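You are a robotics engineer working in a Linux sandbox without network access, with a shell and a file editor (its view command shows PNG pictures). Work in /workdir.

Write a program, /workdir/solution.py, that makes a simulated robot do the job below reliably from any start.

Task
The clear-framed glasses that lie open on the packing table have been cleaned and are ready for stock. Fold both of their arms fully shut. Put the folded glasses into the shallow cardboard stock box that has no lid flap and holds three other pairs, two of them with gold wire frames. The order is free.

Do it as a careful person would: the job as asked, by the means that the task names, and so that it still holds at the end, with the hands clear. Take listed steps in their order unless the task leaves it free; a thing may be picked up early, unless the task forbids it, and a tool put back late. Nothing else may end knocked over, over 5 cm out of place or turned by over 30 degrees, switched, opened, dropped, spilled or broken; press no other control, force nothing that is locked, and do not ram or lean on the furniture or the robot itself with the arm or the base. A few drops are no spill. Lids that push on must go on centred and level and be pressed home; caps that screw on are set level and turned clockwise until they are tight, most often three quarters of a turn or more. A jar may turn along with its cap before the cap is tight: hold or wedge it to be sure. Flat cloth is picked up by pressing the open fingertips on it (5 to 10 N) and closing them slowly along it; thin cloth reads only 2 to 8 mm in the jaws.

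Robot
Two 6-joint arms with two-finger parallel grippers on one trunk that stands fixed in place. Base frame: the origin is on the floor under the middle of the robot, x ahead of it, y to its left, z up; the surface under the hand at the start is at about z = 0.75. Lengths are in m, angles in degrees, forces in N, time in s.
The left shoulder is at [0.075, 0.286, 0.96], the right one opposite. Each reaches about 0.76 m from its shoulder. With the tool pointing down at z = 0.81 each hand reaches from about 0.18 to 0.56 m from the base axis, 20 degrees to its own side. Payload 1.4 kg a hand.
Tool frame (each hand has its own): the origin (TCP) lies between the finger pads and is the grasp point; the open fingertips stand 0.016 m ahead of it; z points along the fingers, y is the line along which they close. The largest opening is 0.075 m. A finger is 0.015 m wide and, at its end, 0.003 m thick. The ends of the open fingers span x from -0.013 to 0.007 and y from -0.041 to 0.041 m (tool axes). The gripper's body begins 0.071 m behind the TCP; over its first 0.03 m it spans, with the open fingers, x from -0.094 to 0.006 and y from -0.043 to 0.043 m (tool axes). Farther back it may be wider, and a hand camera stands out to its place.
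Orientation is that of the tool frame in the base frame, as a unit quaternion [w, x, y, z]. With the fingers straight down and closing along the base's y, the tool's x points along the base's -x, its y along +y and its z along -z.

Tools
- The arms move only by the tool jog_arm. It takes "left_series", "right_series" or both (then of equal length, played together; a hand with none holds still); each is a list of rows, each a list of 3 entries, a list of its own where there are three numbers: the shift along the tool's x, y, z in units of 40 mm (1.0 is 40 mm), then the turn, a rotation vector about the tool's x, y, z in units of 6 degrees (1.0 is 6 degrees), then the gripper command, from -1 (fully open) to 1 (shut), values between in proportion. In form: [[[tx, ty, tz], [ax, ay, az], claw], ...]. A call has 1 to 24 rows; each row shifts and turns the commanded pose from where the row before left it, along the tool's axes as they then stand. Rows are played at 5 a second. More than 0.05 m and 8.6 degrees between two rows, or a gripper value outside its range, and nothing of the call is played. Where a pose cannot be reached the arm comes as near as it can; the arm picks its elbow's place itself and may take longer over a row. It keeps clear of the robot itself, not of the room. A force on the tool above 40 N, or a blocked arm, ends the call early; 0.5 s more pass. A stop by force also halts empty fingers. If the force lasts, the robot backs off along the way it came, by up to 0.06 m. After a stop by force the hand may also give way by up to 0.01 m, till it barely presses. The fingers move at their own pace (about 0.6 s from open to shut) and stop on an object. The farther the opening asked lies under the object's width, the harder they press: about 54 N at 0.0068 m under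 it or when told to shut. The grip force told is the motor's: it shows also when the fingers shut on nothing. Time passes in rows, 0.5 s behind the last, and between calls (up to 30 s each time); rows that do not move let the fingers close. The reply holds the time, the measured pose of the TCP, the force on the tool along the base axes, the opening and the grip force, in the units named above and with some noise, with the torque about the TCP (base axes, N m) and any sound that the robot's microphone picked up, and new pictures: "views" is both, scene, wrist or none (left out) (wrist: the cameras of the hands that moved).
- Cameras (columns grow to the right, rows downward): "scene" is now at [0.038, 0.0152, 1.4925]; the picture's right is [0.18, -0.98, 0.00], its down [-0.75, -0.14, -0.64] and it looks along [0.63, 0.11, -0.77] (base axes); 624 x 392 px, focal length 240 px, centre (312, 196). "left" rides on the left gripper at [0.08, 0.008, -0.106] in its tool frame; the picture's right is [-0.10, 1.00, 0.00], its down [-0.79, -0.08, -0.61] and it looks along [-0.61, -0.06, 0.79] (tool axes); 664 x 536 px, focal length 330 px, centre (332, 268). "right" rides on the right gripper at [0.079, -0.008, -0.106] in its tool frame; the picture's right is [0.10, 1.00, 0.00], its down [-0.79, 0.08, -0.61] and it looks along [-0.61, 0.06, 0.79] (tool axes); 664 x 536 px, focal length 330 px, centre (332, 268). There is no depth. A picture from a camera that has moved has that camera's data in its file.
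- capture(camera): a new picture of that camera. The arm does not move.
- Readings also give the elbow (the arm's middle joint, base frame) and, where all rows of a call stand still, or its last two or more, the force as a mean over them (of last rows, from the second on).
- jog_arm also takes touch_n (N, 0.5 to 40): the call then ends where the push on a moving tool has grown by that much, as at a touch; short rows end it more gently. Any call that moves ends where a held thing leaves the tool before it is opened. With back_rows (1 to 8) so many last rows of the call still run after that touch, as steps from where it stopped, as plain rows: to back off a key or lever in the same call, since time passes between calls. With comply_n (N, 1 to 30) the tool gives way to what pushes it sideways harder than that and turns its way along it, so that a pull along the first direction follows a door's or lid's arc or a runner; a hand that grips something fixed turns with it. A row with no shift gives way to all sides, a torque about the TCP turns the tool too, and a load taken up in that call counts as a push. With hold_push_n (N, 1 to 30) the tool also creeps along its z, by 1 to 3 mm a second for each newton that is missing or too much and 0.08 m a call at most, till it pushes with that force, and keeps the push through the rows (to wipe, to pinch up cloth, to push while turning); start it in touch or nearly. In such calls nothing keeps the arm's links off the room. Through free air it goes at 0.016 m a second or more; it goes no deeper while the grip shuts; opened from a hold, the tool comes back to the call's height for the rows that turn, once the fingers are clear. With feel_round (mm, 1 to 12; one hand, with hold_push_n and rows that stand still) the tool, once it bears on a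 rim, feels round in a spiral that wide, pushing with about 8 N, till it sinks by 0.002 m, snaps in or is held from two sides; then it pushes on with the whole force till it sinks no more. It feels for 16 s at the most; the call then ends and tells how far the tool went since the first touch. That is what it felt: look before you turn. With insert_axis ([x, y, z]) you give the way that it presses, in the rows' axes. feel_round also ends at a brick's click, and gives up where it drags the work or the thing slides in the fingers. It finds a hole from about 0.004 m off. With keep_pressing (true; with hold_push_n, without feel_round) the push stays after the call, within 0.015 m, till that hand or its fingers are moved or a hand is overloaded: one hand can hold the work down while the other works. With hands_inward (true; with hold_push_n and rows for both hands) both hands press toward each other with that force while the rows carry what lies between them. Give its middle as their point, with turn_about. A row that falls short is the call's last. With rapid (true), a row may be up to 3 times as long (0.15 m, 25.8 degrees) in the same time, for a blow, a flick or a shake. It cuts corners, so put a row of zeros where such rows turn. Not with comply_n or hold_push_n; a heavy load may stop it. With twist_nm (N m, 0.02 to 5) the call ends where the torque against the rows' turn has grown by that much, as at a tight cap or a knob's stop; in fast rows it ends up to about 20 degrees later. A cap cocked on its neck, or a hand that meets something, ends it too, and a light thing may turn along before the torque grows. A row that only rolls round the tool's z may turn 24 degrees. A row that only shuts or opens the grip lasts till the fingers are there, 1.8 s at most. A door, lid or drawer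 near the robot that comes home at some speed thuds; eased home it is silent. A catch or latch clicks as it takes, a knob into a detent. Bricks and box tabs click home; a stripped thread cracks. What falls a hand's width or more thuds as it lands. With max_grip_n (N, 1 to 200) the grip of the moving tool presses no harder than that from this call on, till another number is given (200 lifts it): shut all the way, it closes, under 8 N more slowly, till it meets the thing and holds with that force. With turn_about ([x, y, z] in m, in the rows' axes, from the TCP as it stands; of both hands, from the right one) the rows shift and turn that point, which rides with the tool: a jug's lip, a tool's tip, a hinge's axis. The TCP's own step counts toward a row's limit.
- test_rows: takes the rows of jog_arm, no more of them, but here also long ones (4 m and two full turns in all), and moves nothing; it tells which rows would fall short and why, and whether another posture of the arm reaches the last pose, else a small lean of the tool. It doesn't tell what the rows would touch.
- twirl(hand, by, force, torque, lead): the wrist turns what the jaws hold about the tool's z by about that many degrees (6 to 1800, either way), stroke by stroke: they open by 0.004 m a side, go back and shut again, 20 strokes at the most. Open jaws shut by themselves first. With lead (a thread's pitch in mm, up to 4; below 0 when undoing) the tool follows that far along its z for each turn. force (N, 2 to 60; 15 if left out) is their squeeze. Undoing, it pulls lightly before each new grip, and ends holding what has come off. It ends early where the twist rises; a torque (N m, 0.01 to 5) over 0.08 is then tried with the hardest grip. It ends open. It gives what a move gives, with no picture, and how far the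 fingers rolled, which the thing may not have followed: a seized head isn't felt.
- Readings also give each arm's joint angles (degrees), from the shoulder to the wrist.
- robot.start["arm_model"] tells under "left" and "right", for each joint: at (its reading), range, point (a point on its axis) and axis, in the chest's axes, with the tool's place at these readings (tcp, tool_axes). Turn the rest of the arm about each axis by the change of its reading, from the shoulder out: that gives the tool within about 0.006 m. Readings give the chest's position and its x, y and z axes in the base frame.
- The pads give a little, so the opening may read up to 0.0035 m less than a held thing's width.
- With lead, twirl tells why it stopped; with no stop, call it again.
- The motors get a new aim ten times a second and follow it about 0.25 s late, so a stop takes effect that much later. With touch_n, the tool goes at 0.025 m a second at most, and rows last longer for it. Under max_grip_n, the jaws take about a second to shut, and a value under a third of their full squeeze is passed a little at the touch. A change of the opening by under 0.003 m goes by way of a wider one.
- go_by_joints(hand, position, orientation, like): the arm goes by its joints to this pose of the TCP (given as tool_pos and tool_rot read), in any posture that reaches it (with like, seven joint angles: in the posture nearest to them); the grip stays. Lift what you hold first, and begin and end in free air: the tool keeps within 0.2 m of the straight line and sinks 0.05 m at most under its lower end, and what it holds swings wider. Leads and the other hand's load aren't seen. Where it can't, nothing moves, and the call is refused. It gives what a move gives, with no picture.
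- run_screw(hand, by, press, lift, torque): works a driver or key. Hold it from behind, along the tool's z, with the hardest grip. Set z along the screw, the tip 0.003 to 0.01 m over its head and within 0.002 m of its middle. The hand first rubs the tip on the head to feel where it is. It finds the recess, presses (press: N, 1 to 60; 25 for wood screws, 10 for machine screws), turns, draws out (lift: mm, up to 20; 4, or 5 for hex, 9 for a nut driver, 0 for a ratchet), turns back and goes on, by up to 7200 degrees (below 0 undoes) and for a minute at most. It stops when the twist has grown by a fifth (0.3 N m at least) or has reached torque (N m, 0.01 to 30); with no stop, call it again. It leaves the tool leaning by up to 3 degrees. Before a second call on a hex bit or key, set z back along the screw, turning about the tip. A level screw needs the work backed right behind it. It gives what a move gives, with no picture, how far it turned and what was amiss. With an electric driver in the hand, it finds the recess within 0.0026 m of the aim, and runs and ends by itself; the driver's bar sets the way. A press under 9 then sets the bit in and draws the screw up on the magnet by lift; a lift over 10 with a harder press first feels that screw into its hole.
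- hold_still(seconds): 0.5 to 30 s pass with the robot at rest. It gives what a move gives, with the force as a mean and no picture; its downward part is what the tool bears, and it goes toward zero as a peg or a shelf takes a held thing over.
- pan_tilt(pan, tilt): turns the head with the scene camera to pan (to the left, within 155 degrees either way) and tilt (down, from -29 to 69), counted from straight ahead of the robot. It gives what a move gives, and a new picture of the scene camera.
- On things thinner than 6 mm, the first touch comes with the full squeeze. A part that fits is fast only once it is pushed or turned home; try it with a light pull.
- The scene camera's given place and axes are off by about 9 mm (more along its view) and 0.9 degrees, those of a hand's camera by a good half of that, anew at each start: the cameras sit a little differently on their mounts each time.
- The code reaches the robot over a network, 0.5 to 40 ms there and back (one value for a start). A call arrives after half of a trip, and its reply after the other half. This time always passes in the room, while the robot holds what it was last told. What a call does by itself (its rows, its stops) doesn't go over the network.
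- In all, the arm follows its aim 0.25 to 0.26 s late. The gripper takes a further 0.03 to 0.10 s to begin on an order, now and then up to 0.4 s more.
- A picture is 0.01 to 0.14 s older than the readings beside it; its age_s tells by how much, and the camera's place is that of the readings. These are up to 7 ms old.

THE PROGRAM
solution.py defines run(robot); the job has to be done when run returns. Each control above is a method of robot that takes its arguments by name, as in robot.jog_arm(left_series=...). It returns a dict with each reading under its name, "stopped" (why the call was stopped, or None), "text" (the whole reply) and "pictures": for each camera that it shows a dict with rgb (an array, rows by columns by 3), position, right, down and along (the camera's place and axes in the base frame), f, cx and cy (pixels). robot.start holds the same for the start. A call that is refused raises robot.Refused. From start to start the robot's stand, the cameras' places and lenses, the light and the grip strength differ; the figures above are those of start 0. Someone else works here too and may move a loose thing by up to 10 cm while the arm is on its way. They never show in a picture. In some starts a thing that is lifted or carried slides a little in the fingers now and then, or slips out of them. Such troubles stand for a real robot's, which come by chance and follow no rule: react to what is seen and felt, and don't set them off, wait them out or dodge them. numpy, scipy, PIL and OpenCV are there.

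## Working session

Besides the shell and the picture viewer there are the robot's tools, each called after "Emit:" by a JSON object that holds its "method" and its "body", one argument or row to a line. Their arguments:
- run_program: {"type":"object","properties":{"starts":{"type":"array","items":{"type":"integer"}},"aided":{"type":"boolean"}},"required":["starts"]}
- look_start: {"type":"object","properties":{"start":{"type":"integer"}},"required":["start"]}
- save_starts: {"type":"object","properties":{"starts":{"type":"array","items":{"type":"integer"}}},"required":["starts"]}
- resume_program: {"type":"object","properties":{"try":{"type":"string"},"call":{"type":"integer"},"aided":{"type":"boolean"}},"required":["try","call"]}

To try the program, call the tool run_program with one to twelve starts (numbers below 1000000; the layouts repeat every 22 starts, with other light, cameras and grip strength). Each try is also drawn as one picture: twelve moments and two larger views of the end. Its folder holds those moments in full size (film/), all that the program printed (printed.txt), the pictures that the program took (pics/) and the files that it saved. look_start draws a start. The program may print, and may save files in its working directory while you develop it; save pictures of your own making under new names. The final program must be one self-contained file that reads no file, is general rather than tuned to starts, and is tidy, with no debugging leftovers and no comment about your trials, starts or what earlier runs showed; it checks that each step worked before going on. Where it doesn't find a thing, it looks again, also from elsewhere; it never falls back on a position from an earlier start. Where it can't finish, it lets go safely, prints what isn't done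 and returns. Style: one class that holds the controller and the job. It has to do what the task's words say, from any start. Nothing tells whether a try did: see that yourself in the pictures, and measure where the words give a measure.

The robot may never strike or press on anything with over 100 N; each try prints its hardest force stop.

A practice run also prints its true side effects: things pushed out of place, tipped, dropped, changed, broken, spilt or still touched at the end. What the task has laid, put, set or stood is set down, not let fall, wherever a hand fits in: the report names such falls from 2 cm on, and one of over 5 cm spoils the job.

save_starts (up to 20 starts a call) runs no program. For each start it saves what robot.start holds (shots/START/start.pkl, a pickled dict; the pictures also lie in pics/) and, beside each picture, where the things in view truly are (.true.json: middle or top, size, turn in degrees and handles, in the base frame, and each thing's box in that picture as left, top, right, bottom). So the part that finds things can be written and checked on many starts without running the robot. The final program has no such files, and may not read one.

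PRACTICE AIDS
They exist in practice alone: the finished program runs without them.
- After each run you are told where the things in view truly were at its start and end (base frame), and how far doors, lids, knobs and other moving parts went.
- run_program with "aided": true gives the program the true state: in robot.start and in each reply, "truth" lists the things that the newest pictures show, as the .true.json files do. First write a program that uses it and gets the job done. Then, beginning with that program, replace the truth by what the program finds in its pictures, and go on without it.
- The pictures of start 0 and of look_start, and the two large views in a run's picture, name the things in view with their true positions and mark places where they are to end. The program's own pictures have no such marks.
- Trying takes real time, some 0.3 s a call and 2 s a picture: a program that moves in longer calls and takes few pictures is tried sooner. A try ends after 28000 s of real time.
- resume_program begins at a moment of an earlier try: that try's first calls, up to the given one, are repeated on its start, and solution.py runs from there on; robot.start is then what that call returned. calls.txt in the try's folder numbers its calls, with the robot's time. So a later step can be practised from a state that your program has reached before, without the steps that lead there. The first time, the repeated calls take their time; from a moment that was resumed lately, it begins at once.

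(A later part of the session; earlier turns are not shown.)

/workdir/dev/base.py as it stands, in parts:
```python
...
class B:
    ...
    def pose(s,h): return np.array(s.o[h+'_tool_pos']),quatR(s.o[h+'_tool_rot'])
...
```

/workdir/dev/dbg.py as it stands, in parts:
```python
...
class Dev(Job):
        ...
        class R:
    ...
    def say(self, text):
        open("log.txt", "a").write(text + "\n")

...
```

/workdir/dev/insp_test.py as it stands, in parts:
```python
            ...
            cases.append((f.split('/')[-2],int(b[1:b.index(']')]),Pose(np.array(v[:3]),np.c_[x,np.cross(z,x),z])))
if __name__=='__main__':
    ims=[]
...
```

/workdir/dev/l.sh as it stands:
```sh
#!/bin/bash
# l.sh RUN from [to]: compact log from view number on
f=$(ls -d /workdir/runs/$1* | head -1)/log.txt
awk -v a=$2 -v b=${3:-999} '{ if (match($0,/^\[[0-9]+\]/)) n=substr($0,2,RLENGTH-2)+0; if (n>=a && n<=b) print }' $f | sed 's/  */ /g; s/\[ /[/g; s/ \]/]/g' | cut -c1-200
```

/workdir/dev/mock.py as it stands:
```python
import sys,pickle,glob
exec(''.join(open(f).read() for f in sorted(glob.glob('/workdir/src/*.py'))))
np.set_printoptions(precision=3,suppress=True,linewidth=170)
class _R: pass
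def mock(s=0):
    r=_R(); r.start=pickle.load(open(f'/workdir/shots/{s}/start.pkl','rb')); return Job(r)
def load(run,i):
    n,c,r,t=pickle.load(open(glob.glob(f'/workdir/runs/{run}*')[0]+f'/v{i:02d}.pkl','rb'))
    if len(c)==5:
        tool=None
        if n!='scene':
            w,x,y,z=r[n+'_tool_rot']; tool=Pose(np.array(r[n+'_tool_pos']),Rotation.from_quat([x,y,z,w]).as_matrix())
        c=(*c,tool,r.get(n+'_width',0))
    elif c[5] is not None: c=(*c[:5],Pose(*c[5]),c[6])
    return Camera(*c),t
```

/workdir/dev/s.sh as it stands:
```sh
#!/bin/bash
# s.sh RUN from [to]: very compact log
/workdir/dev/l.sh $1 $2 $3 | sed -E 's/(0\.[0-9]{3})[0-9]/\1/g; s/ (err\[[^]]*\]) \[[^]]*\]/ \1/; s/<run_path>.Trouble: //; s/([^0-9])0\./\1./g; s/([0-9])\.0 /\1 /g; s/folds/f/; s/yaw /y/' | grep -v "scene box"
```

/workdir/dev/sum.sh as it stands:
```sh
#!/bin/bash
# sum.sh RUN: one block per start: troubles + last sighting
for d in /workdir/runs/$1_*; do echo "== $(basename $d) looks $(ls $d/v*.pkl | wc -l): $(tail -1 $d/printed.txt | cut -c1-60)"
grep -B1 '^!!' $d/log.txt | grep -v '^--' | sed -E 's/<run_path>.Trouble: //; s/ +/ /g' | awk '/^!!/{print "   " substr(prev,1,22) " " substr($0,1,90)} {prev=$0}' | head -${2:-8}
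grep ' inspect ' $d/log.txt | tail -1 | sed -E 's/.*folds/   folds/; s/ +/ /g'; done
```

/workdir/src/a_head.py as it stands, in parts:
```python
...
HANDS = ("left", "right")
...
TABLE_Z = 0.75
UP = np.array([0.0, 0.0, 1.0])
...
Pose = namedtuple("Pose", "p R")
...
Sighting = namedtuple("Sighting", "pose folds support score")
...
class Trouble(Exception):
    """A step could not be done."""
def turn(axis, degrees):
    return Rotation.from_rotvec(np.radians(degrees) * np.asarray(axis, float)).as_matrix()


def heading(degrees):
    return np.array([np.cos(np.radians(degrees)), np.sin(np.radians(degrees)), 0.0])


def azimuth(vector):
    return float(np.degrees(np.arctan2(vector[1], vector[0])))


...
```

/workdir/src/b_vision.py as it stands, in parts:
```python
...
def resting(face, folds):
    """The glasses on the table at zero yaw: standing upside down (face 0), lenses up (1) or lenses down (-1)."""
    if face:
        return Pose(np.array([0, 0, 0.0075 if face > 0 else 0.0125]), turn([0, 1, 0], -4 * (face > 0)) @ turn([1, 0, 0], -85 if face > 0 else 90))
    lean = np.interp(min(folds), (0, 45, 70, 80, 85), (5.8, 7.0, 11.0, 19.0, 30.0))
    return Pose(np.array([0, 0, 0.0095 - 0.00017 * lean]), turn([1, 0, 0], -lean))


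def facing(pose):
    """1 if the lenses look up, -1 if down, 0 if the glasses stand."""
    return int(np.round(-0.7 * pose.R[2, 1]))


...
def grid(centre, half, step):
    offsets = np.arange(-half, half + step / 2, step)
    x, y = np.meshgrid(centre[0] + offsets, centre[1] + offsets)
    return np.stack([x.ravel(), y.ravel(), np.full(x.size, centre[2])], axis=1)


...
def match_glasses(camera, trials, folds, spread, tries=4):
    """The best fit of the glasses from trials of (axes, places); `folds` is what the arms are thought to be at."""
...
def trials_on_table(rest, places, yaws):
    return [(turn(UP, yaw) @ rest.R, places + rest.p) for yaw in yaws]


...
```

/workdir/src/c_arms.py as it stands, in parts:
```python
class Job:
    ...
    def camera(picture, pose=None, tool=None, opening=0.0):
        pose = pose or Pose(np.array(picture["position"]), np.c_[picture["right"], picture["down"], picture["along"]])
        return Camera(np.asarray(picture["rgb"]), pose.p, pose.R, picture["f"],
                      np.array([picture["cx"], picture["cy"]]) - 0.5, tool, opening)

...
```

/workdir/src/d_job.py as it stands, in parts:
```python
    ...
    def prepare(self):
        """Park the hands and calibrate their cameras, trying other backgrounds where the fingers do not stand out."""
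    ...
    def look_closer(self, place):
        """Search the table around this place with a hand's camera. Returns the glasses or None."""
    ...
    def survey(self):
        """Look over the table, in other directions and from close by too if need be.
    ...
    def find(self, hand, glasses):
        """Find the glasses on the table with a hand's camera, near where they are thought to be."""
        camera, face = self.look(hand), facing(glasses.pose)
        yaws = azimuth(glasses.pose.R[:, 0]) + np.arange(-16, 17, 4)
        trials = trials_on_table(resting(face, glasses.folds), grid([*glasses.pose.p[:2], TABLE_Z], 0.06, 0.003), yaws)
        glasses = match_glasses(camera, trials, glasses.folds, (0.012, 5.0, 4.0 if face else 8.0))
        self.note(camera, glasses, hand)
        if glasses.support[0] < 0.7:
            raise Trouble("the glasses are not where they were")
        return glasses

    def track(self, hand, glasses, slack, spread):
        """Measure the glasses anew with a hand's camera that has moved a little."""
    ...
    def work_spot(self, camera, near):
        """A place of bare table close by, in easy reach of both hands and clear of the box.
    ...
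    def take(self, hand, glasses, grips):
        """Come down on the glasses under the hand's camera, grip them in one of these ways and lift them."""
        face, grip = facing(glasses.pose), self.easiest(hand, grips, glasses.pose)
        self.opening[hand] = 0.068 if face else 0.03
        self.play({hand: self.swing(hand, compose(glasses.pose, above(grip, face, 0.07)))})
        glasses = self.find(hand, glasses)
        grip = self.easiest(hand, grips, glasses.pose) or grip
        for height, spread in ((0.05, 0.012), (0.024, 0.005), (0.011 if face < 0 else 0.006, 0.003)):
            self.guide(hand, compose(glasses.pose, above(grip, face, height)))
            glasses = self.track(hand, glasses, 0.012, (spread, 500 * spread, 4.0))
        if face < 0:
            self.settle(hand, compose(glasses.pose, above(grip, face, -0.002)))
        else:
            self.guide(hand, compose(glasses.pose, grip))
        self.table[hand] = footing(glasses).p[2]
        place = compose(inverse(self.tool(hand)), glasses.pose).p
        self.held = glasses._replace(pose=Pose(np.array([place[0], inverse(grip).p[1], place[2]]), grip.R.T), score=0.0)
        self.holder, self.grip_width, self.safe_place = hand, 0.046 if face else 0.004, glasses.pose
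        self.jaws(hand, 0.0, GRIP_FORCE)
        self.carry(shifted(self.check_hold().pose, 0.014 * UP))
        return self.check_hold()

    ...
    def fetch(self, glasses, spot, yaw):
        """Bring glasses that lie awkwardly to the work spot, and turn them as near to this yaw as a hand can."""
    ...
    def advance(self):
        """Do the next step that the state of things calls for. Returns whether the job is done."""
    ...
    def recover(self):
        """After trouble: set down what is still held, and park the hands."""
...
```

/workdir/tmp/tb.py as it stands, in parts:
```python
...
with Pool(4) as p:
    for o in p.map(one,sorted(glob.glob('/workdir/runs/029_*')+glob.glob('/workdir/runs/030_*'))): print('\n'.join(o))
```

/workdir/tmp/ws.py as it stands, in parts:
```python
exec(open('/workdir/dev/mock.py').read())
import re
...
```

```bash
cd /workdir; mkdir -p keep/src_034 && cp src/*.py keep/src_034/; dev/sum.sh 034; cat runs/034_*/texts.txt 2>/dev/null | cut -c1-200; grep -H 'scene \[' runs/034_*/log.txt | sed -E 's/runs\///; s/\/log.txt:/ /; s/ +/ /g; s/(0\.[0-9]{3})[0-9]/\1/g; s/z\[[^]]*\] x[-0-9.]* //; s/folds.*sup/sup/; s/ l=.*//' | cut -c1-170
```

```text
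== 034_start16 looks 53: The glasses are folded and lie in the stock box.
    jaws left p[ 0.4548 - !! the glasses are not in the left hand
 folds[88. 83.] sup[0.86 1. 1. ] 64 | G[0.654, 0.068, 0.782] y-51.0 t18 l=85.0 r=87.6
== 034_start18 looks 54: The glasses are folded and lie in the stock box.
    left p[ 0.4151 -0.079 !! a move was stopped (stopped in row 3 (left hand): the held thing left the tool; the com
 folds[85.2 87.4] sup[1. 1. 1.] 75 | G[0.582, 0.137, 0.782] y-43.0 t15 l=85.0 r=87.7
== 034_start19 looks 48: The glasses are folded and lie in the stock box.
 folds[84.1 88.2] sup[1. 0.96 1. ] 84 | G[0.614, 0.102, 0.781] y-40.0 t42 l=85.0 r=87.7
== 034_start20 looks 46: The glasses are folded and lie in the stock box.
 folds[85.1 87.1] sup[1. 1. 1.] 80 | G[0.585, 0.139, 0.783] y-46.0 t14 l=85.0 r=87.7
== 034_start21 looks 48: The glasses are folded and lie in the stock box.
 folds[84.3 87.4] sup[1. 1. 1.] 82 | G[0.62, 0.101, 0.782] y-45.0 t14 l=85.0 r=87.7
== 034_start23 looks 47: The glasses are folded and lie in the stock box.
 folds[85.8 82.4] sup[0.98 0.88 0.96] 72 | G[0.649, 0.136, 0.78] y-41.0 t43 l=85.0 r=87.6
n43 t209.3 stopped=stopped in row 3 (left hand): the held thing left the tool; the commanded pose is now the measured one ['stopped in row 3 (left hand): the held thing left the tool; the commanded po
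034_start16 [3] t10.5 scene [103, 39, 30, 21] p[ 0.571 -0.167 0.761] yaw 50.8 sup[0.97 1. 1. ] 103 | G[0.568, -0.16, 0.773] y-129.0 t84
034_start16 [37] t164.5 scene [-2, 62, 101, 75] p[ 0.469 -0.136 0.757] yaw 114.3 sup[1. 1. 1.] 101 | G[0.453, -0.135, 0.763] y-65.0 t5
034_start16 [43] t209.0 scene [-7, 58, 103, 73] p[ 0.462 -0.137 0.756] yaw 113.8 sup[1. 1. 1.] 103 | G[0.445, -0.135, 0.763] y-65.0 t5
034_start18 [3] t11.4 scene [100, 66, 18, 22] p[ 0.488 -0.077 0.756] yaw 50.2 sup[1. 1. 0.96] 100 | G[0.498, -0.089, 0.773] y-130.0 t84
034_start18 [37] t175.8 scene [15, 36, 99, 21] p[ 0.448 -0.091 0.755] yaw 136.8 sup[1. 1. 1.] 99 | G[0.446, -0.11, 0.763] y-45.0 t5
034_start18 [44] t223.1 scene [11, 14, 99, 22] p[ 0.434 -0.081 0.757] yaw 130.0 sup[1. 1. 1.] 99 | G[0.432, -0.1, 0.763] y-52.0 t5
034_start19 [3] t10.2 scene [102, 60, 18, 20] p[ 0.530 -0.122 0.759] yaw 51.7 sup[1. 1. 1.] 102 | G[0.533, -0.124, 0.773] y-129.0 t84
034_start19 [38] t164.2 scene [40, 38, 74, 56] p[ 0.462 -0.127 0.756] yaw 127.9 sup[0.98 1. 1. ] 74 | G[0.452, -0.134, 0.763] y-53.0 t5
034_start20 [3] t10.4 scene [100, 62, 10, 13] p[ 0.484 -0.089 0.757] yaw 49.0 sup[1. 1. 1.] 100 | G[0.498, -0.089, 0.773] y-130.0 t84
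034_start20 [36] t158.4 scene [16, 20, 96, 76] p[ 0.450 -0.096 0.757] yaw 131.6 sup[1. 1. 1.] 96 | G[0.452, -0.104, 0.763] y-49.0 t5
034_start21 [3] t10.6 scene [104, 62, 10, 22] p[ 0.541 -0.109 0.759] yaw 50.1 sup[1. 1. 0.96] 104 | G[0.533, -0.124, 0.773] y-129.0 t84
034_start21 [38] t180.4 scene [4, 64, 91, 68] p[ 0.479 -0.083 0.756] yaw 134.4 sup[1. 1. 1.] 91 | G[0.457, -0.105, 0.763] y-47.0 t5
034_start23 [3] t11.2 scene [107, 59, 19, 21] p[ 0.561 -0.091 0.759] yaw 49.4 sup[1. 1. 1.] 107 | G[0.568, -0.089, 0.773] y-129.0 t84
034_start23 [37] t167.0 scene [36, 45, 75, 59] p[ 0.459 -0.081 0.757] yaw 141.7 sup[1. 1. 1.] 75 | G[0.456, -0.086, 0.763] y-40.0 t5
```

```bash
cd /workdir && dev/s.sh 034_start16 38 47 | cut -c1-170
```

```text
[38] t179.8 left p[.466 -.150 .757] y115.9 z[-.9 -.44 .05] x.06 f[82.5 86.] sup[.97 1. 1.] 80 | G[.453, -.135, .763] y-65 t5 l=85 r=87.6
 left p[.443 -.125 .823] err[1.2 -1. -.2] lead[2. -5. -.] F[-6.1, 7.0, .2] w.068 g.0 
[39] t182.2 left p[.468 -.151 .755] y117.6 z[-.88 -.46 .13] x.03 f[82. 85.6] sup[.94 1. 1.] 74 | G[.453, -.135, .763] y-65 t5 l=85 r=87.6
 left p[.444 -.122 .793] err[.5 .9 -1.3] lead[-2. 3. -7.] F[3.2, -3.8, 1.3] w.068 g.1 
[40] t184.6 left p[.474 -.153 .758] y116.5 z[-.89 -.45 .05] x-.01 f[83.7 86.1] sup[.77 1. 1.] 44 | G[.453, -.135, .763] y-65 t5 l=85 r=87.6
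 left p[.445 -.125 .776] err[.1 .2 -1.] lead[-3. 2. -9.] F[1.0, .0, 2.0] w.068 g.1 
[41] t186.8 left p[.481 -.159 .768] y116.9 z[-.89 -.45 .11] x-.01 f[79.4 86.6] sup[.85 .96 1.] 42 | G[.453, -.135, .763] y-65 t5 l=85 r=87.6
 left p[.452 -.131 .783] err[-. -.7 1.1] lead[. 1. -3.] F[-5.4, 3.4, 1.3] w.068 g.0 
 jaws left p[.454 -.131 .785] err[1.7 -2. 5.7] lead[. . .] F[-.6, .2, 1.6] w.004 g15.2 
!! the glasses are not in the left hand
 jaws left p[.454 -.131 .785] err[1.7 -2. 5.6] lead[. . .] F[-1.7, .1, 1.8] w.020 g.1 
[43] t209 scene [-7, 58, 103, 73] p[.462 -.137 .756] y113.8 z[-.91 -.4 .07] x.05 f[81.9 88.8] sup[1. 1. 1.] 103 | G[.445, -.135, .763] y-65 t5 l=85 r=87.7
[44] t224 left p[.452 -.136 .765] y115.4 z[-.9 -.43 .02] x.07 f[85. 88.] sup[1. 1. 1.] 81 | G[.445, -.135, .763] y-65 t5 l=85 r=87.7
 left p[.425 -.111 .830] err[-.8 .4 -1.] lead[1. -4. 12.] F[.7, -.9, -2.9] w.067 g.0 
[45] t227.1 left p[.453 -.136 .766] y116.7 z[-.89 -.45 .01] x.06 f[84.7 87.2] sup[1. 1. 1.] 72 | G[.445, -.135, .763] y-65 t5 l=85 r=87.7
 left p[.424 -.111 .804] err[-.8 -.9 -.9] lead[-4. 1. -8.] F[.2, .8, 1.2] w.067 g.0 
[46] t229.5 left p[.452 -.135 .765] y116.6 z[-.89 -.45 .02] x.05 f[84.6 87.8] sup[1. 1. 1.] 73 | G[.445, -.135, .763] y-65 t5 l=85 r=87.7
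 left p[.423 -.107 .785] err[-.6 1.4 -.9] lead[2. -3. 7.] F[-3.7, 2.2, .0] w.067 g.0 
[47] t234.6 left p[.454 -.134 .763] y117.1 z[-.89 -.46 .01] x.06 f[85. 80.1] sup[1. 1. 1.] 58 | G[.445, -.135, .763] y-65 t5 l=85 r=87.7
 left p[.425 -.107 .778] err[.5 .1 -.7] lead[-1. -2. -6.] F[-.3, 1.0, 2.1] w.067 g.2 
 jaws left p[.426 -.107 .777] err[1.9 2.3 3.8] lead[. . .] F[-3.8, 3.7, 1.5] w.046 g9.9 
```

```bash
cd /workdir && python3 -c "
import cv2,numpy as np
ims=[cv2.imread(f'runs/034_start16/o{i}.png')[120:400,150:520] for i in (38,39,40,41,46,47)]
cv2.imwrite('tmp/a.png',cv2.resize(np.vstack([np.hstack(ims[:3]),np.hstack(ims[3:])]),None,fx=1.3,fy=1.3,interpolation=cv2.INTER_CUBIC))"
```

```text
(no output)
```

View /workdir/tmp/a.png

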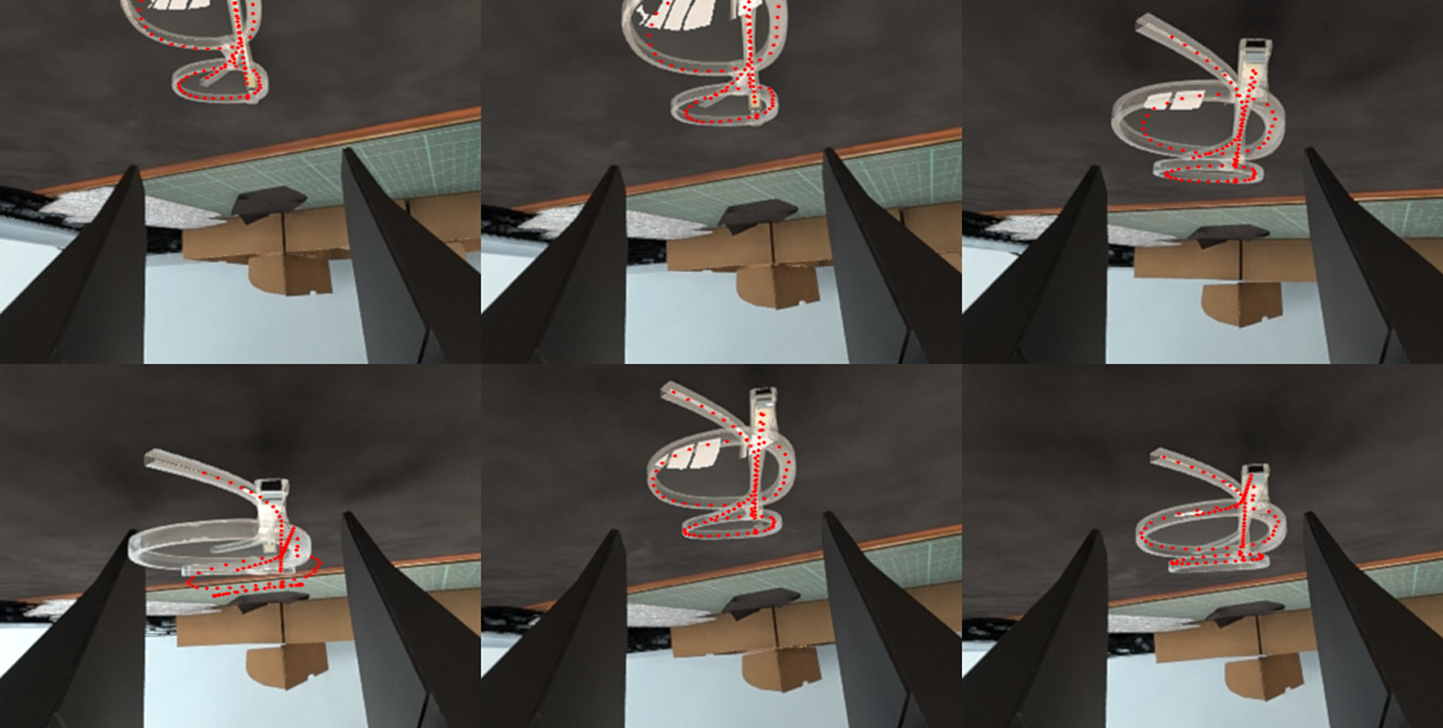

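```bash
cd /workdir && cat > tmp/bench.py <<'E'
exec(open('/workdir/dev/mock.py').read())
import re,time
from multiprocessing import Pool
def parse(line):
    m=re.match(r'\[(\d+)\] t\S+ (.*?) p\[(.*?)\] yaw (\S+) z\[(.*?)\] x(\S+) folds\[(.*?)\] sup\[(.*?)\] (\S+)',line)
    if not m: return None
    f=lambda s:np.array(s.split(),float)
    yaw,xz=float(m[4]),float(m[6]); x=heading(yaw)*np.sqrt(1-xz**2)+xz*UP; z=f(m[5]); z-=x*(z@x); z/=np.linalg.norm(z)
    return int(m[1]),m[2],Sighting(Pose(f(m[3]),np.c_[x,np.cross(z,x),z]),f(m[7]),f(m[8]),float(m[9]))
def near(camera,pose,slack,doubt,depths):
    ray = (pose.p - camera.p) / np.linalg.norm(pose.p - camera.p)
    shifts = grid(np.zeros(3), slack, 0.002)[:, :2] @ np.linalg.svd(ray[None])[2][1:]
    rolls = 4.0 * np.arange(-np.ceil(doubt / 5), np.ceil(doubt / 5) + 1)
    return [(pose.R, pose.p[None])] + [(turn(ray, roll) @ pose.R, pose.p + depth*slack * ray + shifts) for depth in depths for roll in rolls]
def seqs(d):
    L=[p for p in map(parse,open(d+'/log.txt')) if p]
    for k,(n,tag,s) in enumerate(L):
        if tag.startswith('scene') and k+4<len(L) and all(L[k+i][1]==L[k+1][1] and L[k+i][1] in HANDS for i in (1,2,3,4)):
            yield d.split('/')[-1],s,L[k+1:k+5]
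def one(a):
    run,g,rest=a; face=facing(g.pose); t=time.time()
    cam,_=load(run,rest[0][0])
    yaws = azimuth(g.pose.R[:, 0]) + np.arange(-16, 17, 4)
    trials=[t_ for h in (-.016,-.008,0,.008,.016) for t_ in trials_on_table(resting(face, g.folds), grid([*g.pose.p[:2], TABLE_Z+h], 0.06, 0.003), yaws)]
    g=match_glasses(cam,trials,g.folds,(0.012,5.0,4.0 if face else 8.0),tries=12)
    out=[g]
    for (n,_,_),sp in zip(rest[1:],(.012,.005,.003)):
        cam,_=load(run,n)
        g=match_glasses(cam,near(cam,g.pose,.012,500*sp,(-1,-.5,0,.5,1)),g.folds,(sp,500*sp,4.0),tries=12); out.append(g)
    return f"{run[4:]:8s} {rest[0][0]:2d} {rest[0][1][0]} old {[round(r[2].score) for r in rest]} step {[round(1e3*np.linalg.norm(b[2].pose.p-a[2].pose.p)) for a,b in zip(rest,rest[1:])]} new {[round(o.score) for o in out]} step {[round(1e3*np.linalg.norm(b.pose.p-a.pose.p)) for a,b in zip(out,out[1:])]} diff {[round(1e3*np.linalg.norm(o.pose.p-r[2].pose.p)) for o,r in zip(out,rest)]} {time.time()-t:.0f}s"
if __name__=='__main__':
    jobs=[s for d in sorted(glob.glob('/workdir/runs/029_*')+glob.glob('/workdir/runs/030_*')+glob.glob('/workdir/runs/034_*')) for s in seqs(d)]
    with Pool(2) as p:
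        for o in p.imap(one,jobs): print(o.replace(',',''))
E
OMP_NUM_THREADS=1 python3 tmp/bench.py
```

```text
start4    4 r old [83 82 78 73] step [3 3 3] new [87 82 74 75] step [3 2 2] diff [3 2 2 7] 2s
start4   42 l old [80 77 65 58] step [2 3 6] new [90 76 68 61] step [5 2 9] diff [6 0 1 3] 2s
start4   53 l old [78 77 64 61] step [1 3 6] new [88 76 63 62] step [5 4 11] diff [6 0 0 5] 2s
start6    4 r old [78 86 76 70] step [1 3 4] new [88 85 80 78] step [1 3 8] diff [2 1 5 9] 2s
start6   38 l old [89 84 75 71] step [1 1 2] new [88 85 76 69] step [1 1 3] diff [0 0 1 0] 2s
start6   44 l old [86 84 75 71] step [3 2 1] new [86 81 77 68] step [1 3 0] diff [1 4 1 1] 2s
start7    4 r old [90 85 80 74] step [2 3 1] new [90 86 81 78] step [3 3 2] diff [3 8 6 10] 2s
start7   42 l old [86 82 74 68] step [2 2 3] new [91 84 75 73] step [2 3 2] diff [1 0 1 1] 2s
start9    4 r old [86 84 81 74] step [4 1 3] new [89 80 81 75] step [3 2 6] diff [3 2 3 6] 2s
start9   39 l old [60 78 78 66] step [4 2 1] new [63 78 70 65] step [4 1 0] diff [2 0 1 0] 2s
start10   4 r old [87 81 78 72] step [2 3 2] new [90 82 76 74] step [5 3 7] diff [5 2 2 3] 2s
start10  38 l old [93 88 72 76] step [2 1 2] new [92 88 72 76] step [2 1 2] diff [1 0 0 0] 1s
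start11   4 r old [82 78 76 74] step [1 2 4] new [80 78 76 75] step [1 3 8] diff [0 0 1 3] 1s
start11  39 l old [91 82 77 71] step [2 3 3] new [88 79 73 74] step [2 4 4] diff [0 0 1 2] 1s
start11  45 l old [91 85 76 68] step [3 3 3] new [90 84 76 70] step [3 3 3] diff [0 0 0 0] 1s
start11  55 l old [90 80 75 75] step [4 2 1] new [89 82 79 71] step [4 2 1] diff [0 0 1 1] 1s
start11  65 l old [88 83 77 69] step [1 5 1] new [84 82 79 73] step [1 6 4] diff [0 0 1 4] 1s
start11  72 l old [90 85 75 70] step [2 2 3] new [91 85 77 76] step [2 2 4] diff [1 0 0 1] 2s
start12   4 r old [94 79 74 76] step [2 3 3] new [90 86 80 74] step [1 6 3] diff [0 1 4 5] 1s
start12  39 l old [66 71 66 61] step [15 2 3] new [67 74 64 57] step [2 2 5] diff [15 0 0 6] 2s
start13   4 r old [87 81 78 72] step [2 5 5] new [91 84 78 74] step [7 3 7] diff [0 6 8 11] 2s
start13  39 l old [84 81 68 68] step [1 2 1] new [89 79 74 66] step [1 2 1] diff [0 0 0 1] 2s
start14   4 r old [87 79 72 72] step [3 2 1] new [91 81 76 80] step [3 3 7] diff [1 2 3 11] 1s
start14  38 l old [78 79 73 71] step [4 2 4] new [76 79 73 71] step [5 2 2] diff [0 2 1 3] 2s
start15   4 r old [88 84 78 72] step [1 3 2] new [81 84 80 74] step [1 7 6] diff [1 1 6 2] 1s
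start15  38 l old [86 88 76 71] step [2 3 1] new [88 89 74 67] step [1 2 4] diff [0 0 0 4] 2s
start16   4 r old [91 85 77 77] step [2 1 3] new [90 83 83 78] step [2 1 7] diff [2 2 2 6] 1s
start16  38 l old [80 74 44 42] step [4 7 14] new [83 78 59 48] step [1 4 7] diff [19 21 24 25] 2s
start16  44 l old [81 72 73 58] step [1 1 3] new [78 78 73 64] step [1 2 6] diff [1 0 2 4] 1s
start18   4 r old [86 84 76 72] step [2 3 2] new [83 81 78 74] step [2 3 5] diff [2 3 3 4] 1s
start18  38 l old [90 81 77 75] step [1 0 1] new [88 87 77 70] step [1 1 1] diff [0 0 1 1] 1s
start18  45 l old [80 85 81 72] step [3 2 2] new [80 85 80 75] step [3 2 3] diff [1 1 1 2] 1s
start19   4 r old [82 84 76 72] step [2 3 3] new [85 84 78 76] step [3 6 7] diff [1 1 3 7] 2s
start19  39 l old [86 83 76 69] step [2 2 3] new [85 84 76 71] step [2 2 3] diff [0 0 0 1] 1s
start20   4 r old [84 79 76 76] step [3 1 6] new [89 80 80 72] step [4 1 3] diff [4 0 1 9] 2s
start20  37 l old [81 85 72 68] step [1 1 2] new [79 83 74 64] step [1 1 2] diff [0 0 0 1] 1s
start21   4 r old [82 78 79 70] step [5 5 5] new [82 82 77 77] step [4 8 4] diff [1 2 5 4] 1s
start21  39 l old [93 84 78 74] step [1 2 1] new [94 83 77 74] step [1 1 1] diff [0 1 1 0] 1s
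start23   4 r old [86 82 79 72] step [4 3 2] new [88 85 81 75] step [2 2 6] diff [2 4 3 8] 2s
start23  38 l old [89 77 75 67] step [2 1 2] new [88 80 77 72] step [2 2 3] diff [0 0 1 1] 1s
```

```bash
cd /workdir && cat > dev/sub.py <<'E'
def sub(f,a,b):
    s=open(f).read(); assert s.count(a)==1,(f,a,s.count(a)); open(f,'w').write(s.replace(a,b))
A,B,C,D='src/a_head.py','src/b_vision.py','src/c_arms.py','src/d_job.py'
E
python3 - <<'E'
exec(open('dev/sub.py').read())
sub(D,'''        trials = trials_on_table(resting(face, glasses.folds), grid([*glasses.pose.p[:2], TABLE_Z], 0.06, 0.003), yaws)
        glasses = match_glasses(camera, trials, glasses.folds, (0.012, 5.0, 4.0 if face else 8.0))
''','''        trials = [trial for height in TABLE_Z + np.linspace(-0.016, 0.016, 5) for trial in
                  trials_on_table(resting(face, glasses.folds), grid([*glasses.pose.p[:2], height], 0.06, 0.003), yaws)]
        glasses = match_glasses(camera, trials, glasses.folds, (0.012, 5.0, 4.0 if face else 8.0), tries=12)
''')
sub(D,'''            glasses = self.track(hand, glasses, 0.012, (spread, 500 * spread, 4.0))
        if face < 0:
''','''            before, glasses = glasses, self.track(hand, glasses, 0.012, (spread, 500 * spread, 4.0))
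        if np.linalg.norm(glasses.pose.p - before.pose.p) > 0.01:
            raise Trouble(f"the {hand} camera's views of the glasses disagree")
        if face < 0:
''')
E
cat > dev/e13.py <<'E'

def go(j):
    """Exercise the fall-back paths."""
    j.prepare()
    cam, g = j.survey()
    j.say("closer"); g2 = j.look_closer(g.pose.p + [0.04, -0.05, 0]); j.say(f"closer {g2 is not None}")
    spot = j.work_spot(cam, g.pose.p)
    j.say("fetch open")
    try: j.fetch(g, spot, azimuth(spot.R[:, 0]))
    except Trouble: j.recover()
    while not j.folded:
        try: j.advance()
        except Trouble: j.recover()
    cam, g = j.survey()
    j.say("closer"); g2 = j.look_closer(g.pose.p + [0.03, 0.03, 0]); j.say(f"closer {g2 is not None}")
    j.say("fetch flat")
    spot = j.work_spot(cam, g.pose.p)
    keep = j.ease
    j.ease = lambda hand, *a: 0.0 if hand == "left" else keep(hand, *a)
    try: j.fetch(g, spot, azimuth(spot.R[:, 0]) + 90)
    except Trouble: j.recover()
    j.ease = keep
    j.prepare = lambda: None
    j.run()
E
cat src/*.py dev/dbg.py dev/e13.py > solution.py
```

```text
(no output)
```

Emit:
{"method": "run_program", "body": {
  "starts": [24,25],
  "aided": true
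}}

```text
start 24: the program ran to its end; ended at 370 s after 303 calls; force stops 0; side effects: none; picture: runs/035_start24/film.png
truly, at the start (base frame, m): right temple arm middle [0.489, 0.003, 0.758], turned to 0.5 degrees (shut 88.0, open 0.0); left temple arm middle [0.406, -0.093, 0.757], turned to 4.0 degrees (shut 85.0, open 0.0); clear glasses middle [0.498, -0.089, 0.773], turned -130.0 degrees; left stock box top [0.623, 0.156, 0.753], turned -135.0 degrees; gold wire glasses middle [0.565, 0.214, 0.766], turned -133.0 degrees; left temple arm middle [0.57, 0.204, 0.755], turned to 85.0 degrees (shut 85.0, open 0.0); right temple arm middle [0.576, 0.212, 0.761], turned to 87.6 degrees (shut 88.0, open 0.0)
truly, at the end (base frame, m): right temple arm middle [0.587, 0.147, 0.78], turned to 87.6 degrees (shut 88.0, open 0.0); left temple arm middle [0.595, 0.141, 0.773], turned to 85.0 degrees (shut 85.0, open 0.0); clear glasses middle [0.583, 0.137, 0.782], turned -49.0 degrees; left stock box top [0.623, 0.156, 0.753], turned -135.0 degrees; clear plastic bag middle [0.387, -0.479, 0.758], its own corners [[0.327, -0.385, 0.759], [0.277, -0.462, 0.762], [0.452, -0.576, 0.753], [0.503, -0.5, 0.759]], 100% lying open; clear plastic bag middle [0.406, -0.458, 0.753], its own corners [[0.356, -0.358, 0.755], [0.298, -0.429, 0.751], [0.461, -0.562, 0.751], [0.518, -0.491, 0.755]], 100% lying open; clear plastic bag middle [0.39, -0.48, 0.755], its own corners [[0.315, -0.397, 0.754], [0.28, -0.481, 0.764], [0.47, -0.566, 0.753], [0.507, -0.482, 0.759]], 100% lying open; clear plastic bag middle [0.412, -0.508, 0.761], its own corners [[0.329, -0.434, 0.761], [0.302, -0.521, 0.765], [0.5, -0.584, 0.761], [0.528, -0.497, 0.762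]], 100% lying open; black lens cloth middle [0.55, -0.411, 0.754], its own corners [[0.536, -0.321, 0.752], [0.557, -0.398, 0.753], [0.553, -0.494, 0.769], [0.558, -0.417, 0.753]], 73% lying open; black mailer pile middle [0.294, -0.569, 0.758], turned -142.0 degrees; black mailer bag middle [0.252, -0.61, 0.77], its own corners [[0.221, -0.441, 0.77], [0.103, -0.525, 0.771], [0.288, -0.786, 0.77], [0.406, -0.702, 0.771]], 100% lying open; black mailer bag middle [0.25, -0.607, 0.767], its own corners [[0.211, -0.44, 0.767], [0.097, -0.529, 0.767], [0.294, -0.781, 0.767], [0.408, -0.692, 0.768]], 100% lying open; cutting mat middle [0.597, -0.335, 0.751], turned -135.0 degrees; pink square glasses middle [0.582, -0.571, 0.768], turned -135.0 degrees; right stock box flap middle [0.677, -0.549, 0.841], turned to -3.0 degrees (shut 90.0, open 0.0)
truly, parts that move: right temple arm turns from 88 (shut) to 0 (open) degrees: 0.5 at the start, 0.5 to 0.5 on the way, 0.5 at the end; left temple arm turns from 85 (shut) to 0 (open) degrees: 4 at the start, 4 to 4 on the way, 4 at the end; left temple arm turns from 85 (shut) to 0 (open) degrees: 85 at the start, 85 to 85 on the way, 85 at the end; right temple arm turns from 88 (shut) to 0 (open) degrees: 87.6 at the start, 87.6 to 87.6 on the way, 87.6 at the end; right temple arm turns from 88 (shut) to 0 (open) degrees: 0.5 at the start, 0.5 to 87.6 on the way, 87.6 at the end; left temple arm turns from 85 (shut) to 0 (open) degrees: 4 at the start, 4 to 85 on the way, 85 at the end; right stock box flap turns from 90 (shut) to 0 (open) degrees: -3 at the start, -3 to -3 on the way, -3 at the end; corner tab turns from 0 (shut) to 90 (open) degrees: 5 at the start, 0 to 5 on the way, 5 at the end
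While drawing back: the glasses are not in the right hand.
While drawing back: the glasses are not in the right hand.
The glasses are folded and lie in the stock box.

start 25: the program ran to its end; ended at 340 s after 284 calls; force stops 0; side effects: none; picture: runs/035_start25/film.png
truly, at the start (base frame, m): right temple arm middle [0.524, -0.032, 0.758], turned to 0.5 degrees (shut 88.0, open 0.0); left temple arm middle [0.442, -0.129, 0.757], turned to 4.0 degrees (shut 85.0, open 0.0); clear glasses middle [0.533, -0.124, 0.773], turned -129.0 degrees; left stock box top [0.658, 0.121, 0.753], turned -135.0 degrees; gold wire glasses middle [0.601, 0.179, 0.766], turned -133.0 degrees; clear plastic bag middle [0.441, -0.494, 0.753], its own corners [[0.391, -0.394, 0.755], [0.333, -0.465, 0.751], [0.496, -0.597, 0.751], [0.554, -0.526, 0.755]], 100% lying open; left temple arm middle [0.605, 0.169, 0.755], turned to 85.0 degrees (shut 85.0, open 0.0); clear plastic bag middle [0.423, -0.514, 0.758], its own corners [[0.362, -0.42, 0.759], [0.313, -0.497, 0.762], [0.488, -0.612, 0.753], [0.538, -0.535, 0.759]], 100% lying open; right temple arm middle [0.612, 0.176, 0.761], turned to 87.6 degrees (shut 88.0, open 0.0); clear plastic bag middle [0.426, -0.515, 0.755], its own corners [[0.351, -0.432, 0.754], [0.315, -0.516, 0.764], [0.505, -0.601, 0.753], [0.543, -0.518, 0.759]], 100% lying open
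truly, at the end (base frame, m): right temple arm middle [0.627, 0.11, 0.779], turned to 87.7 degrees (shut 88.0, open 0.0); left temple arm middle [0.635, 0.104, 0.773], turned to 85.0 degrees (shut 85.0, open 0.0); clear glasses middle [0.624, 0.099, 0.783], turned -43.0 degrees; left stock box top [0.658, 0.121, 0.753], turned -135.0 degrees; clear plastic bag middle [0.423, -0.514, 0.758], its own corners [[0.362, -0.42, 0.759], [0.313, -0.497, 0.762], [0.488, -0.612, 0.753], [0.538, -0.535, 0.759]], 100% lying open; clear plastic bag middle [0.441, -0.494, 0.753], its own corners [[0.391, -0.394, 0.755], [0.333, -0.465, 0.751], [0.496, -0.597, 0.751], [0.554, -0.526, 0.755]], 100% lying open; clear plastic bag middle [0.426, -0.515, 0.755], its own corners [[0.351, -0.432, 0.754], [0.315, -0.516, 0.764], [0.505, -0.601, 0.753], [0.543, -0.518, 0.759]], 100% lying open; clear plastic bag middle [0.448, -0.543, 0.761], its own corners [[0.364, -0.469, 0.761], [0.337, -0.557, 0.765], [0.536, -0.619, 0.761], [0.564, -0.532, 0.762]], 100% lying open; black mailer pile middle [0.329, -0.604, 0.758], turned -142.0 degrees; black lens cloth middle [0.585, -0.446, 0.754], its own corners [[0.572, -0.356, 0.752], [0.592, -0.434, 0.753], [0.589, -0.529, 0.769], [0.593, -0.453, 0.753]], 73% lying open; black mailer bag middle [0.288, -0.646, 0.77], its own corners [[0.257, -0.476, 0.77], [0.139, -0.56, 0.771], [0.324, -0.821, 0.77], [0.442, -0.737, 0.771]], 100% lying open; black mailer bag middle [0.286, -0.643, 0.767], its own corners [[0.246, -0.475, 0.767], [0.132, -0.564, 0.767], [0.33, -0.816, 0.767], [0.444, -0.727, 0.768]], 100% lying open
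truly, parts that move: right temple arm turns from 88 (shut) to 0 (open) degrees: 0.5 at the start, 0.5 to 0.5 on the way, 0.5 at the end; left temple arm turns from 85 (shut) to 0 (open) degrees: 4 at the start, 4 to 4 on the way, 4 at the end; left temple arm turns from 85 (shut) to 0 (open) degrees: 85 at the start, 85 to 85 on the way, 85 at the end; right temple arm turns from 88 (shut) to 0 (open) degrees: 87.6 at the start, 87.6 to 87.6 on the way, 87.6 at the end; right temple arm turns from 88 (shut) to 0 (open) degrees: 0.5 at the start, 0.5 to 87.7 on the way, 87.7 at the end; left temple arm turns from 85 (shut) to 0 (open) degrees: 4 at the start, 4 to 85 on the way, 85 at the end; corner tab turns from 0 (shut) to 90 (open) degrees: 0 at the start, 0 to 0 on the way, 0 at the end; corner tab turns from 0 (shut) to 90 (open) degrees: 5 at the start, 0 to 5 on the way, 5 at the end
The glasses are folded and lie in the stock box.
```

```bash
cd /workdir && for s in 24 25; do echo == $s; grep -E 'scene \[|closer|fetch|^!!|jaws' runs/035_start$s/log.txt | sed -E 's/ +/ /g; s/(0\.[0-9]{3})[0-9]/\1/g; s/z\[[^]]*\] x[-0-9.]* //; s/folds.*sup/sup/; s/ l=.*//; s/err.*F/F/' | cut -c1-150; done; cat runs/035_*/texts.txt | cut -c1-200
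```

```text
== 24
[4] t19.2 scene [102, 76, 20, 17] p[ 0.497 -0.089 0.760] yaw 49.6 sup[1. 1. 1.] 102 | G[0.498, -0.089, 0.773] y-130.0 t84
closer
[5] t34.7 scene [79, 26, 6, 10] p[ 0.506 -0.075 0.756] yaw 52.4 sup[1. 1. 1.] 79 | G[0.498, -0.089, 0.773] y-130.0 t84
closer True
fetch open
 jaws right p[ 0.492 -0.091 0.783] F[1.5, 0.3, 1.2] w0.004 g16.3 
 jaws right p[ 0.475 -0.126 0.784] F[-2.5, -2.1, 1.4] w0.02 g0.1 
[12] t73.9 scene [103, 71, 12, 14] p[ 0.476 -0.124 0.759] yaw 49.8 sup[1. 1. 1.] 103 | G[0.477, -0.124, 0.773] y-130.0 t84
 jaws right p[ 0.473 -0.127 0.789] F[-2.8, 0.0, 0.7] w0.003 g21.3 
 jaws right p[ 0.489 -0.123 0.788] F[-2.1, -0.5, 3.1] w0.019 g0.1 
[46] t220.1 scene [59, 89, 1, 46] p[ 0.448 -0.147 0.753] yaw 118.0 sup[0.97 1. 1. ] 89 | G[0.443, -0.145, 0.768] y-62.0 t59
closer
[47] t234.4 scene [56, 85, 32, 38] p[ 0.455 -0.133 0.760] yaw 119.8 sup[1. 1. 1.] 85 | G[0.443, -0.145, 0.768] y-62.0 t59
closer True
fetch flat
 jaws right p[ 0.436 -0.122 0.786] F[-2.6, -1.4, 3.3] w0.014 g10.0 
!! <run_path>.Trouble: the glasses are not in the right hand
 jaws right p[ 0.440 -0.120 0.790] F[-1.1, -0.7, 2.2] w0.030 g0.1 
[53] t275.0 scene [83, 88, 4, 13] p[ 0.442 -0.152 0.756 ] yaw 124.5 sup[1. 1. 0.96] 88 | G[0.439, -0.152, 0.768] y-56.0 t59
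[57] t304.1 scene [20, 28, 90, 72] p[ 0.431 -0.164 0.755] yaw 123.5 sup[1. 1. 1.] 90 | G[0.418, -0.168, 0.763] y-57.0 t5
 jaws left p[ 0.399 -0.131 0.772] F[1.7, -1.4, 0.3] w0.046 g10.9 
 jaws left p[0.561 0.175 0.791] F[-2.8, 1.1, 0.5] w0.062 g0.1 
== 25
[3] t10.3 scene [107, 58, 12, 11] p[ 0.521 -0.131 0.759] yaw 50.2 sup[1. 1. 1.] 107 | G[0.533, -0.124, 0.773] y-129.0 t84
closer
[4] t25.7 scene [64, 20, 6, 19] p[ 0.532 -0.119 0.761] yaw 51.0 sup[1. 1. 1.] 64 | G[0.533, -0.124, 0.773] y-129.0 t84
closer True
fetch open
 jaws right p[ 0.528 -0.139 0.778] F[0.2, 0.2, 1.3] w0.003 g17.3 
 jaws right p[ 0.476 -0.125 0.781] F[1.2, -0.2, 0.5] w0.019 g0.0 
[11] t66.5 scene [104, 33, 10, 22] p[ 0.470 -0.119 0.759] yaw 47.6 sup[0.98 1. 1. ] 104 | G[0.481, -0.112, 0.773] y-132.0 t84
 jaws right p[ 0.474 -0.129 0.781] F[-1.2, -0.7, 1.7] w0.003 g21.2 
 jaws right p[ 0.489 -0.124 0.782] F[-0.3, -0.6, 3.1] w0.019 g0.1 
[44] t206.4 scene [-2, -14, 99, 81] p[ 0.442 -0.141 0.756] yaw 131.5 sup[1. 1. 1.] 99 | G[0.441, -0.14, 0.763] y-49.0 t5
closer
[45] t220.8 scene [50, 55, 106, 71] p[ 0.452 -0.124 0.759] yaw 133.2 sup[1. 1. 1.] 106 | G[0.441, -0.14, 0.763] y-49.0 t5
closer True
fetch flat
 jaws right p[ 0.35 -0.071 0.771] F[-2.0, -2.1, 1.3] w0.046 g9.3 
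 jaws right p[ 0.447 -0.092 0.774 ] F[0.6, 0.1, 1.7] w0.062 g0.0 
[52] t266.3 scene [-6, -8, 96, 86] p[ 0.473 -0.124 0.757 ] yaw 138.8 sup[1. 1. 1.] 96 | G[0.473, -0.125, 0.763] y-41.0 t5
[53] t280.5 scene [44, 54, 105, 63] p[ 0.483 -0.107 0.759] yaw 140.0 sup[1. 1. 1.] 105 | G[0.473, -0.125, 0.763] y-41.0 t5
 jaws left p[ 0.441 -0.103 0.779] F[-0.5, -0.3, 1.3] w0.046 g11.6 
 jaws left p[0.596 0.135 0.803] F[0.6, -0.6, 0.6] w0.062 g0.1 cat: 'runs/035_*/texts.txt': No such file or directory
```

```bash
cd /workdir && dev/s.sh 035_start24 42 56 | cut -c1-165; python3 -c "
import cv2,numpy as np
ims=[cv2.imread(f'runs/035_start24/o{i}.png')[60:380,150:520] for i in (43,45,48,50,51,52)]
cv2.imwrite('tmp/a.png',cv2.resize(np.vstack([np.hstack(ims[:3]),np.hstack(ims[3:])]),None,fx=1.2,fy=1.2,interpolation=cv2.INTER_CUBIC))"
```

```text
[42] t178.6 right p[.485 -.109 .782] y45 z[.15 -.15 .98] x.00 f[82.7 87.6] sup[.96 1. .92] 41 | G[.486, -.127, .796] y-133 t103 l=85 r=87.7
 right p[.488 -.124 .809] err[.3 .2 .9] lead[2. -. 7.] F[6.1, 1.3, -2.0] w.003 g21.3 
 right p[.487 -.124 .801] err[-.3 -.4 -.3] lead[-2. -2. -6.] F[-3.5, -.2, 3.5] w.003 g20.9 
 right p[.488 -.124 .792] err[.6 .1 1.5] lead[-2. -2. -6.] F[-.6, 1.3, 2.2] w.003 g21.2 
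 jaws right p[.489 -.123 .788] err[4.1 2.5 8.8] lead[. . .] F[-2.1, -.5, 3.1] w.019 g.1 
[43] t200.8 right p[.477 -.117 .768] y119.8 z[-.51 -.24 .82] x-.05 f[83.7 88.] sup[1. 1. 1.] 106 | G[.465, -.131, .768] y-60 t59 l=85 r=87.6
 right p[.496 -.107 .843] err[-.4 -.4 -1.7] lead[-1. 1. -4.] F[-6.5, -4.0, 1.1] w.066 g.0 
[44] t204.2 right p[.475 -.116 .765] y120.6 z[-.51 -.26 .82] x-.04 f[83.8 87.9] sup[1. .96 1.] 108 | G[.465, -.131, .768] y-60 t59 l=85 r=87.6
 right p[.494 -.105 .812] err[-.1 -.1 1.] lead[-3. . -5.] F[.4, -.4, 1.1] w.066 g.1 
[45] t206.5 right p[.471 -.116 .765] y120 z[-.51 -.25 .82] x-.04 f[83.8 88.1] sup[1. 1. 1.] 108 | G[.465, -.131, .768] y-60 t59 l=85 r=87.6
 right p[.483 -.107 .802] err[-1. 1.6 -1.] lead[-3. 1. -6.] F[-1.7, -1.2, 3.0] w.066 g.0 
 right p[.441 -.134 .803] err[.4 -.3 .6] lead[-. -2. 3.] F[3.5, 2.1, -1.5] w.066 g.0 
[46] t220.1 scene [59, 89, 1, 46] p[.448 -.147 .753] y118 z[-.44 -.26 .86] x.03 f[83.7 87.6] sup[.97 1. 1.] 89 | G[.443, -.145, .768] y-62 t59 l=85 r=87.6
closer
[47] t234.4 scene [56, 85, 32, 38] p[.455 -.133 .760] y119.8 z[-.47 -.27 .84] x-.00 f[83.8 88.2] sup[1. 1. 1.] 85 | G[.443, -.145, .768] y-62 t59 l=85 r=87.6
closer True
fetch flat
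[48] t244.9 right p[.449 -.132 .771] y118.5 z[-.51 -.26 .82] x-.02 f[83.9 88.3] sup[1. 1. .96] 84 | G[.443, -.145, .768] y-62 t59 l=85 r=87.6
 right p[.410 -.132 .839] err[-.2 .7 1.1] lead[-1. -. -4.] F[.8, -1.5, 2.4] w.03 g.0 
[49] t247.5 right p[.451 -.131 .770] y116.2 z[-.54 -.19 .82] x-.08 f[83.3 87.9] sup[1. .95 1.] 80 | G[.443, -.145, .768] y-62 t59 l=85 r=87.6
 right p[.424 -.121 .813] err[-.3 .5 -.4] lead[3. 2. .] F[-3.4, -2.8, 1.3] w.03 g.1 
[50] t250.6 right p[.451 -.131 .768] y117.3 z[-.55 -.21 .81] x-.08 f[82.6 87.3] sup[1. .78 1.] 62 | G[.443, -.145, .768] y-62 t59 l=85 r=87.6
 right p[.434 -.118 .797] err[.6 .3 -.6] lead[3. -. -1.] F[-2.9, -.3, 2.8] w.03 g.1 
[51] t253.4 right p[.453 -.135 .766] y117.8 z[-.55 -.22 .81] x-.08 f[81.9 86.4] sup[1. .57 1.] 55 | G[.443, -.145, .768] y-62 t59 l=85 r=87.6
 right p[.439 -.120 .790] err[.1 1.2 -.2] lead[-9. -7. -13.] F[-2.1, -1.4, 4.5] w.03 g.0 
 jaws right p[.436 -.122 .786] err[6. 5.7 9.4] lead[. . .] F[-2.6, -1.4, 3.3] w.014 g10 
!! the glasses are not in the right hand
 jaws right p[.440 -.120 .790] err[10.4 7.9 13.2] lead[. . .] F[-1.1, -.7, 2.2] w.030 g.1 
[53] t275 scene [83, 88, 4, 13] p[.442 -.152 .756] y124.5 z[-.41 -.31 .86] x.03 f[83.3 86.9] sup[1. 1. .96] 88 | G[.439, -.152, .768] y-56 t59 l=85 r=87.6
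[54] t285.7 right p[.451 -.140 .768] y124.2 z[-.49 -.28 .83] x-.06 f[84. 87.9] sup[1. .92 1.] 102 | G[.439, -.152, .768] y-56 t59 l=85 r=87.6
 right p[.470 -.127 .844] err[. .2 -.9] lead[1. -. -3.] F[-3.1, -2.3, -.2] w.065 g.1 
[55] t289.9 right p[.449 -.139 .764] y124.2 z[-.49 -.29 .82] x-.05 f[83.8 87.9] sup[1. .96 1.] 104 | G[.439, -.152, .768] y-56 t59 l=85 r=87.6
 right p[.467 -.126 .811] err[-.4 -.4 .6] lead[-3. -1. -5.] F[-.5, -1.1, 2.8] w.065 g.2 
[56] t292.2 right p[.445 -.138 .764] y123.7 z[-.49 -.27 .83] x-.05 f[83.8 88.1] sup[1. 1. 1.] 104 | G[.439, -.152, .768] y-56 t59 l=85 r=87.6
 right p[.457 -.130 .802] err[-.2 -.3 -.3] lead[1. . 4.] F[4.0, 1.3, -2.1] w.065 g.1 
 right p[.415 -.159 .802] err[-.5 -1. -.3] lead[1. -2. 3.] F[4.2, 2.5, -2.8] w.065 g.1 [ WARN:0@0.036] global loadsave.cpp:275 findDecoder imread_('runs/035_start24/o52.png'): can't open/read file: check file path/integrity
Traceback (most recent call last):
  File "<string>", line 3, in <module>
    ims=[cv2.imread(f'runs/035_start24/o{i}.png')[60:380,150:520] for i in (43,45,48,50,51,52)]
         ~~~~~~~~~~~~~~~~~~~~~~~~~~~~~~~~~~~~~~~~^^^^^^^^^^^^^^^^
TypeError: 'NoneType' object is not subscriptable
```

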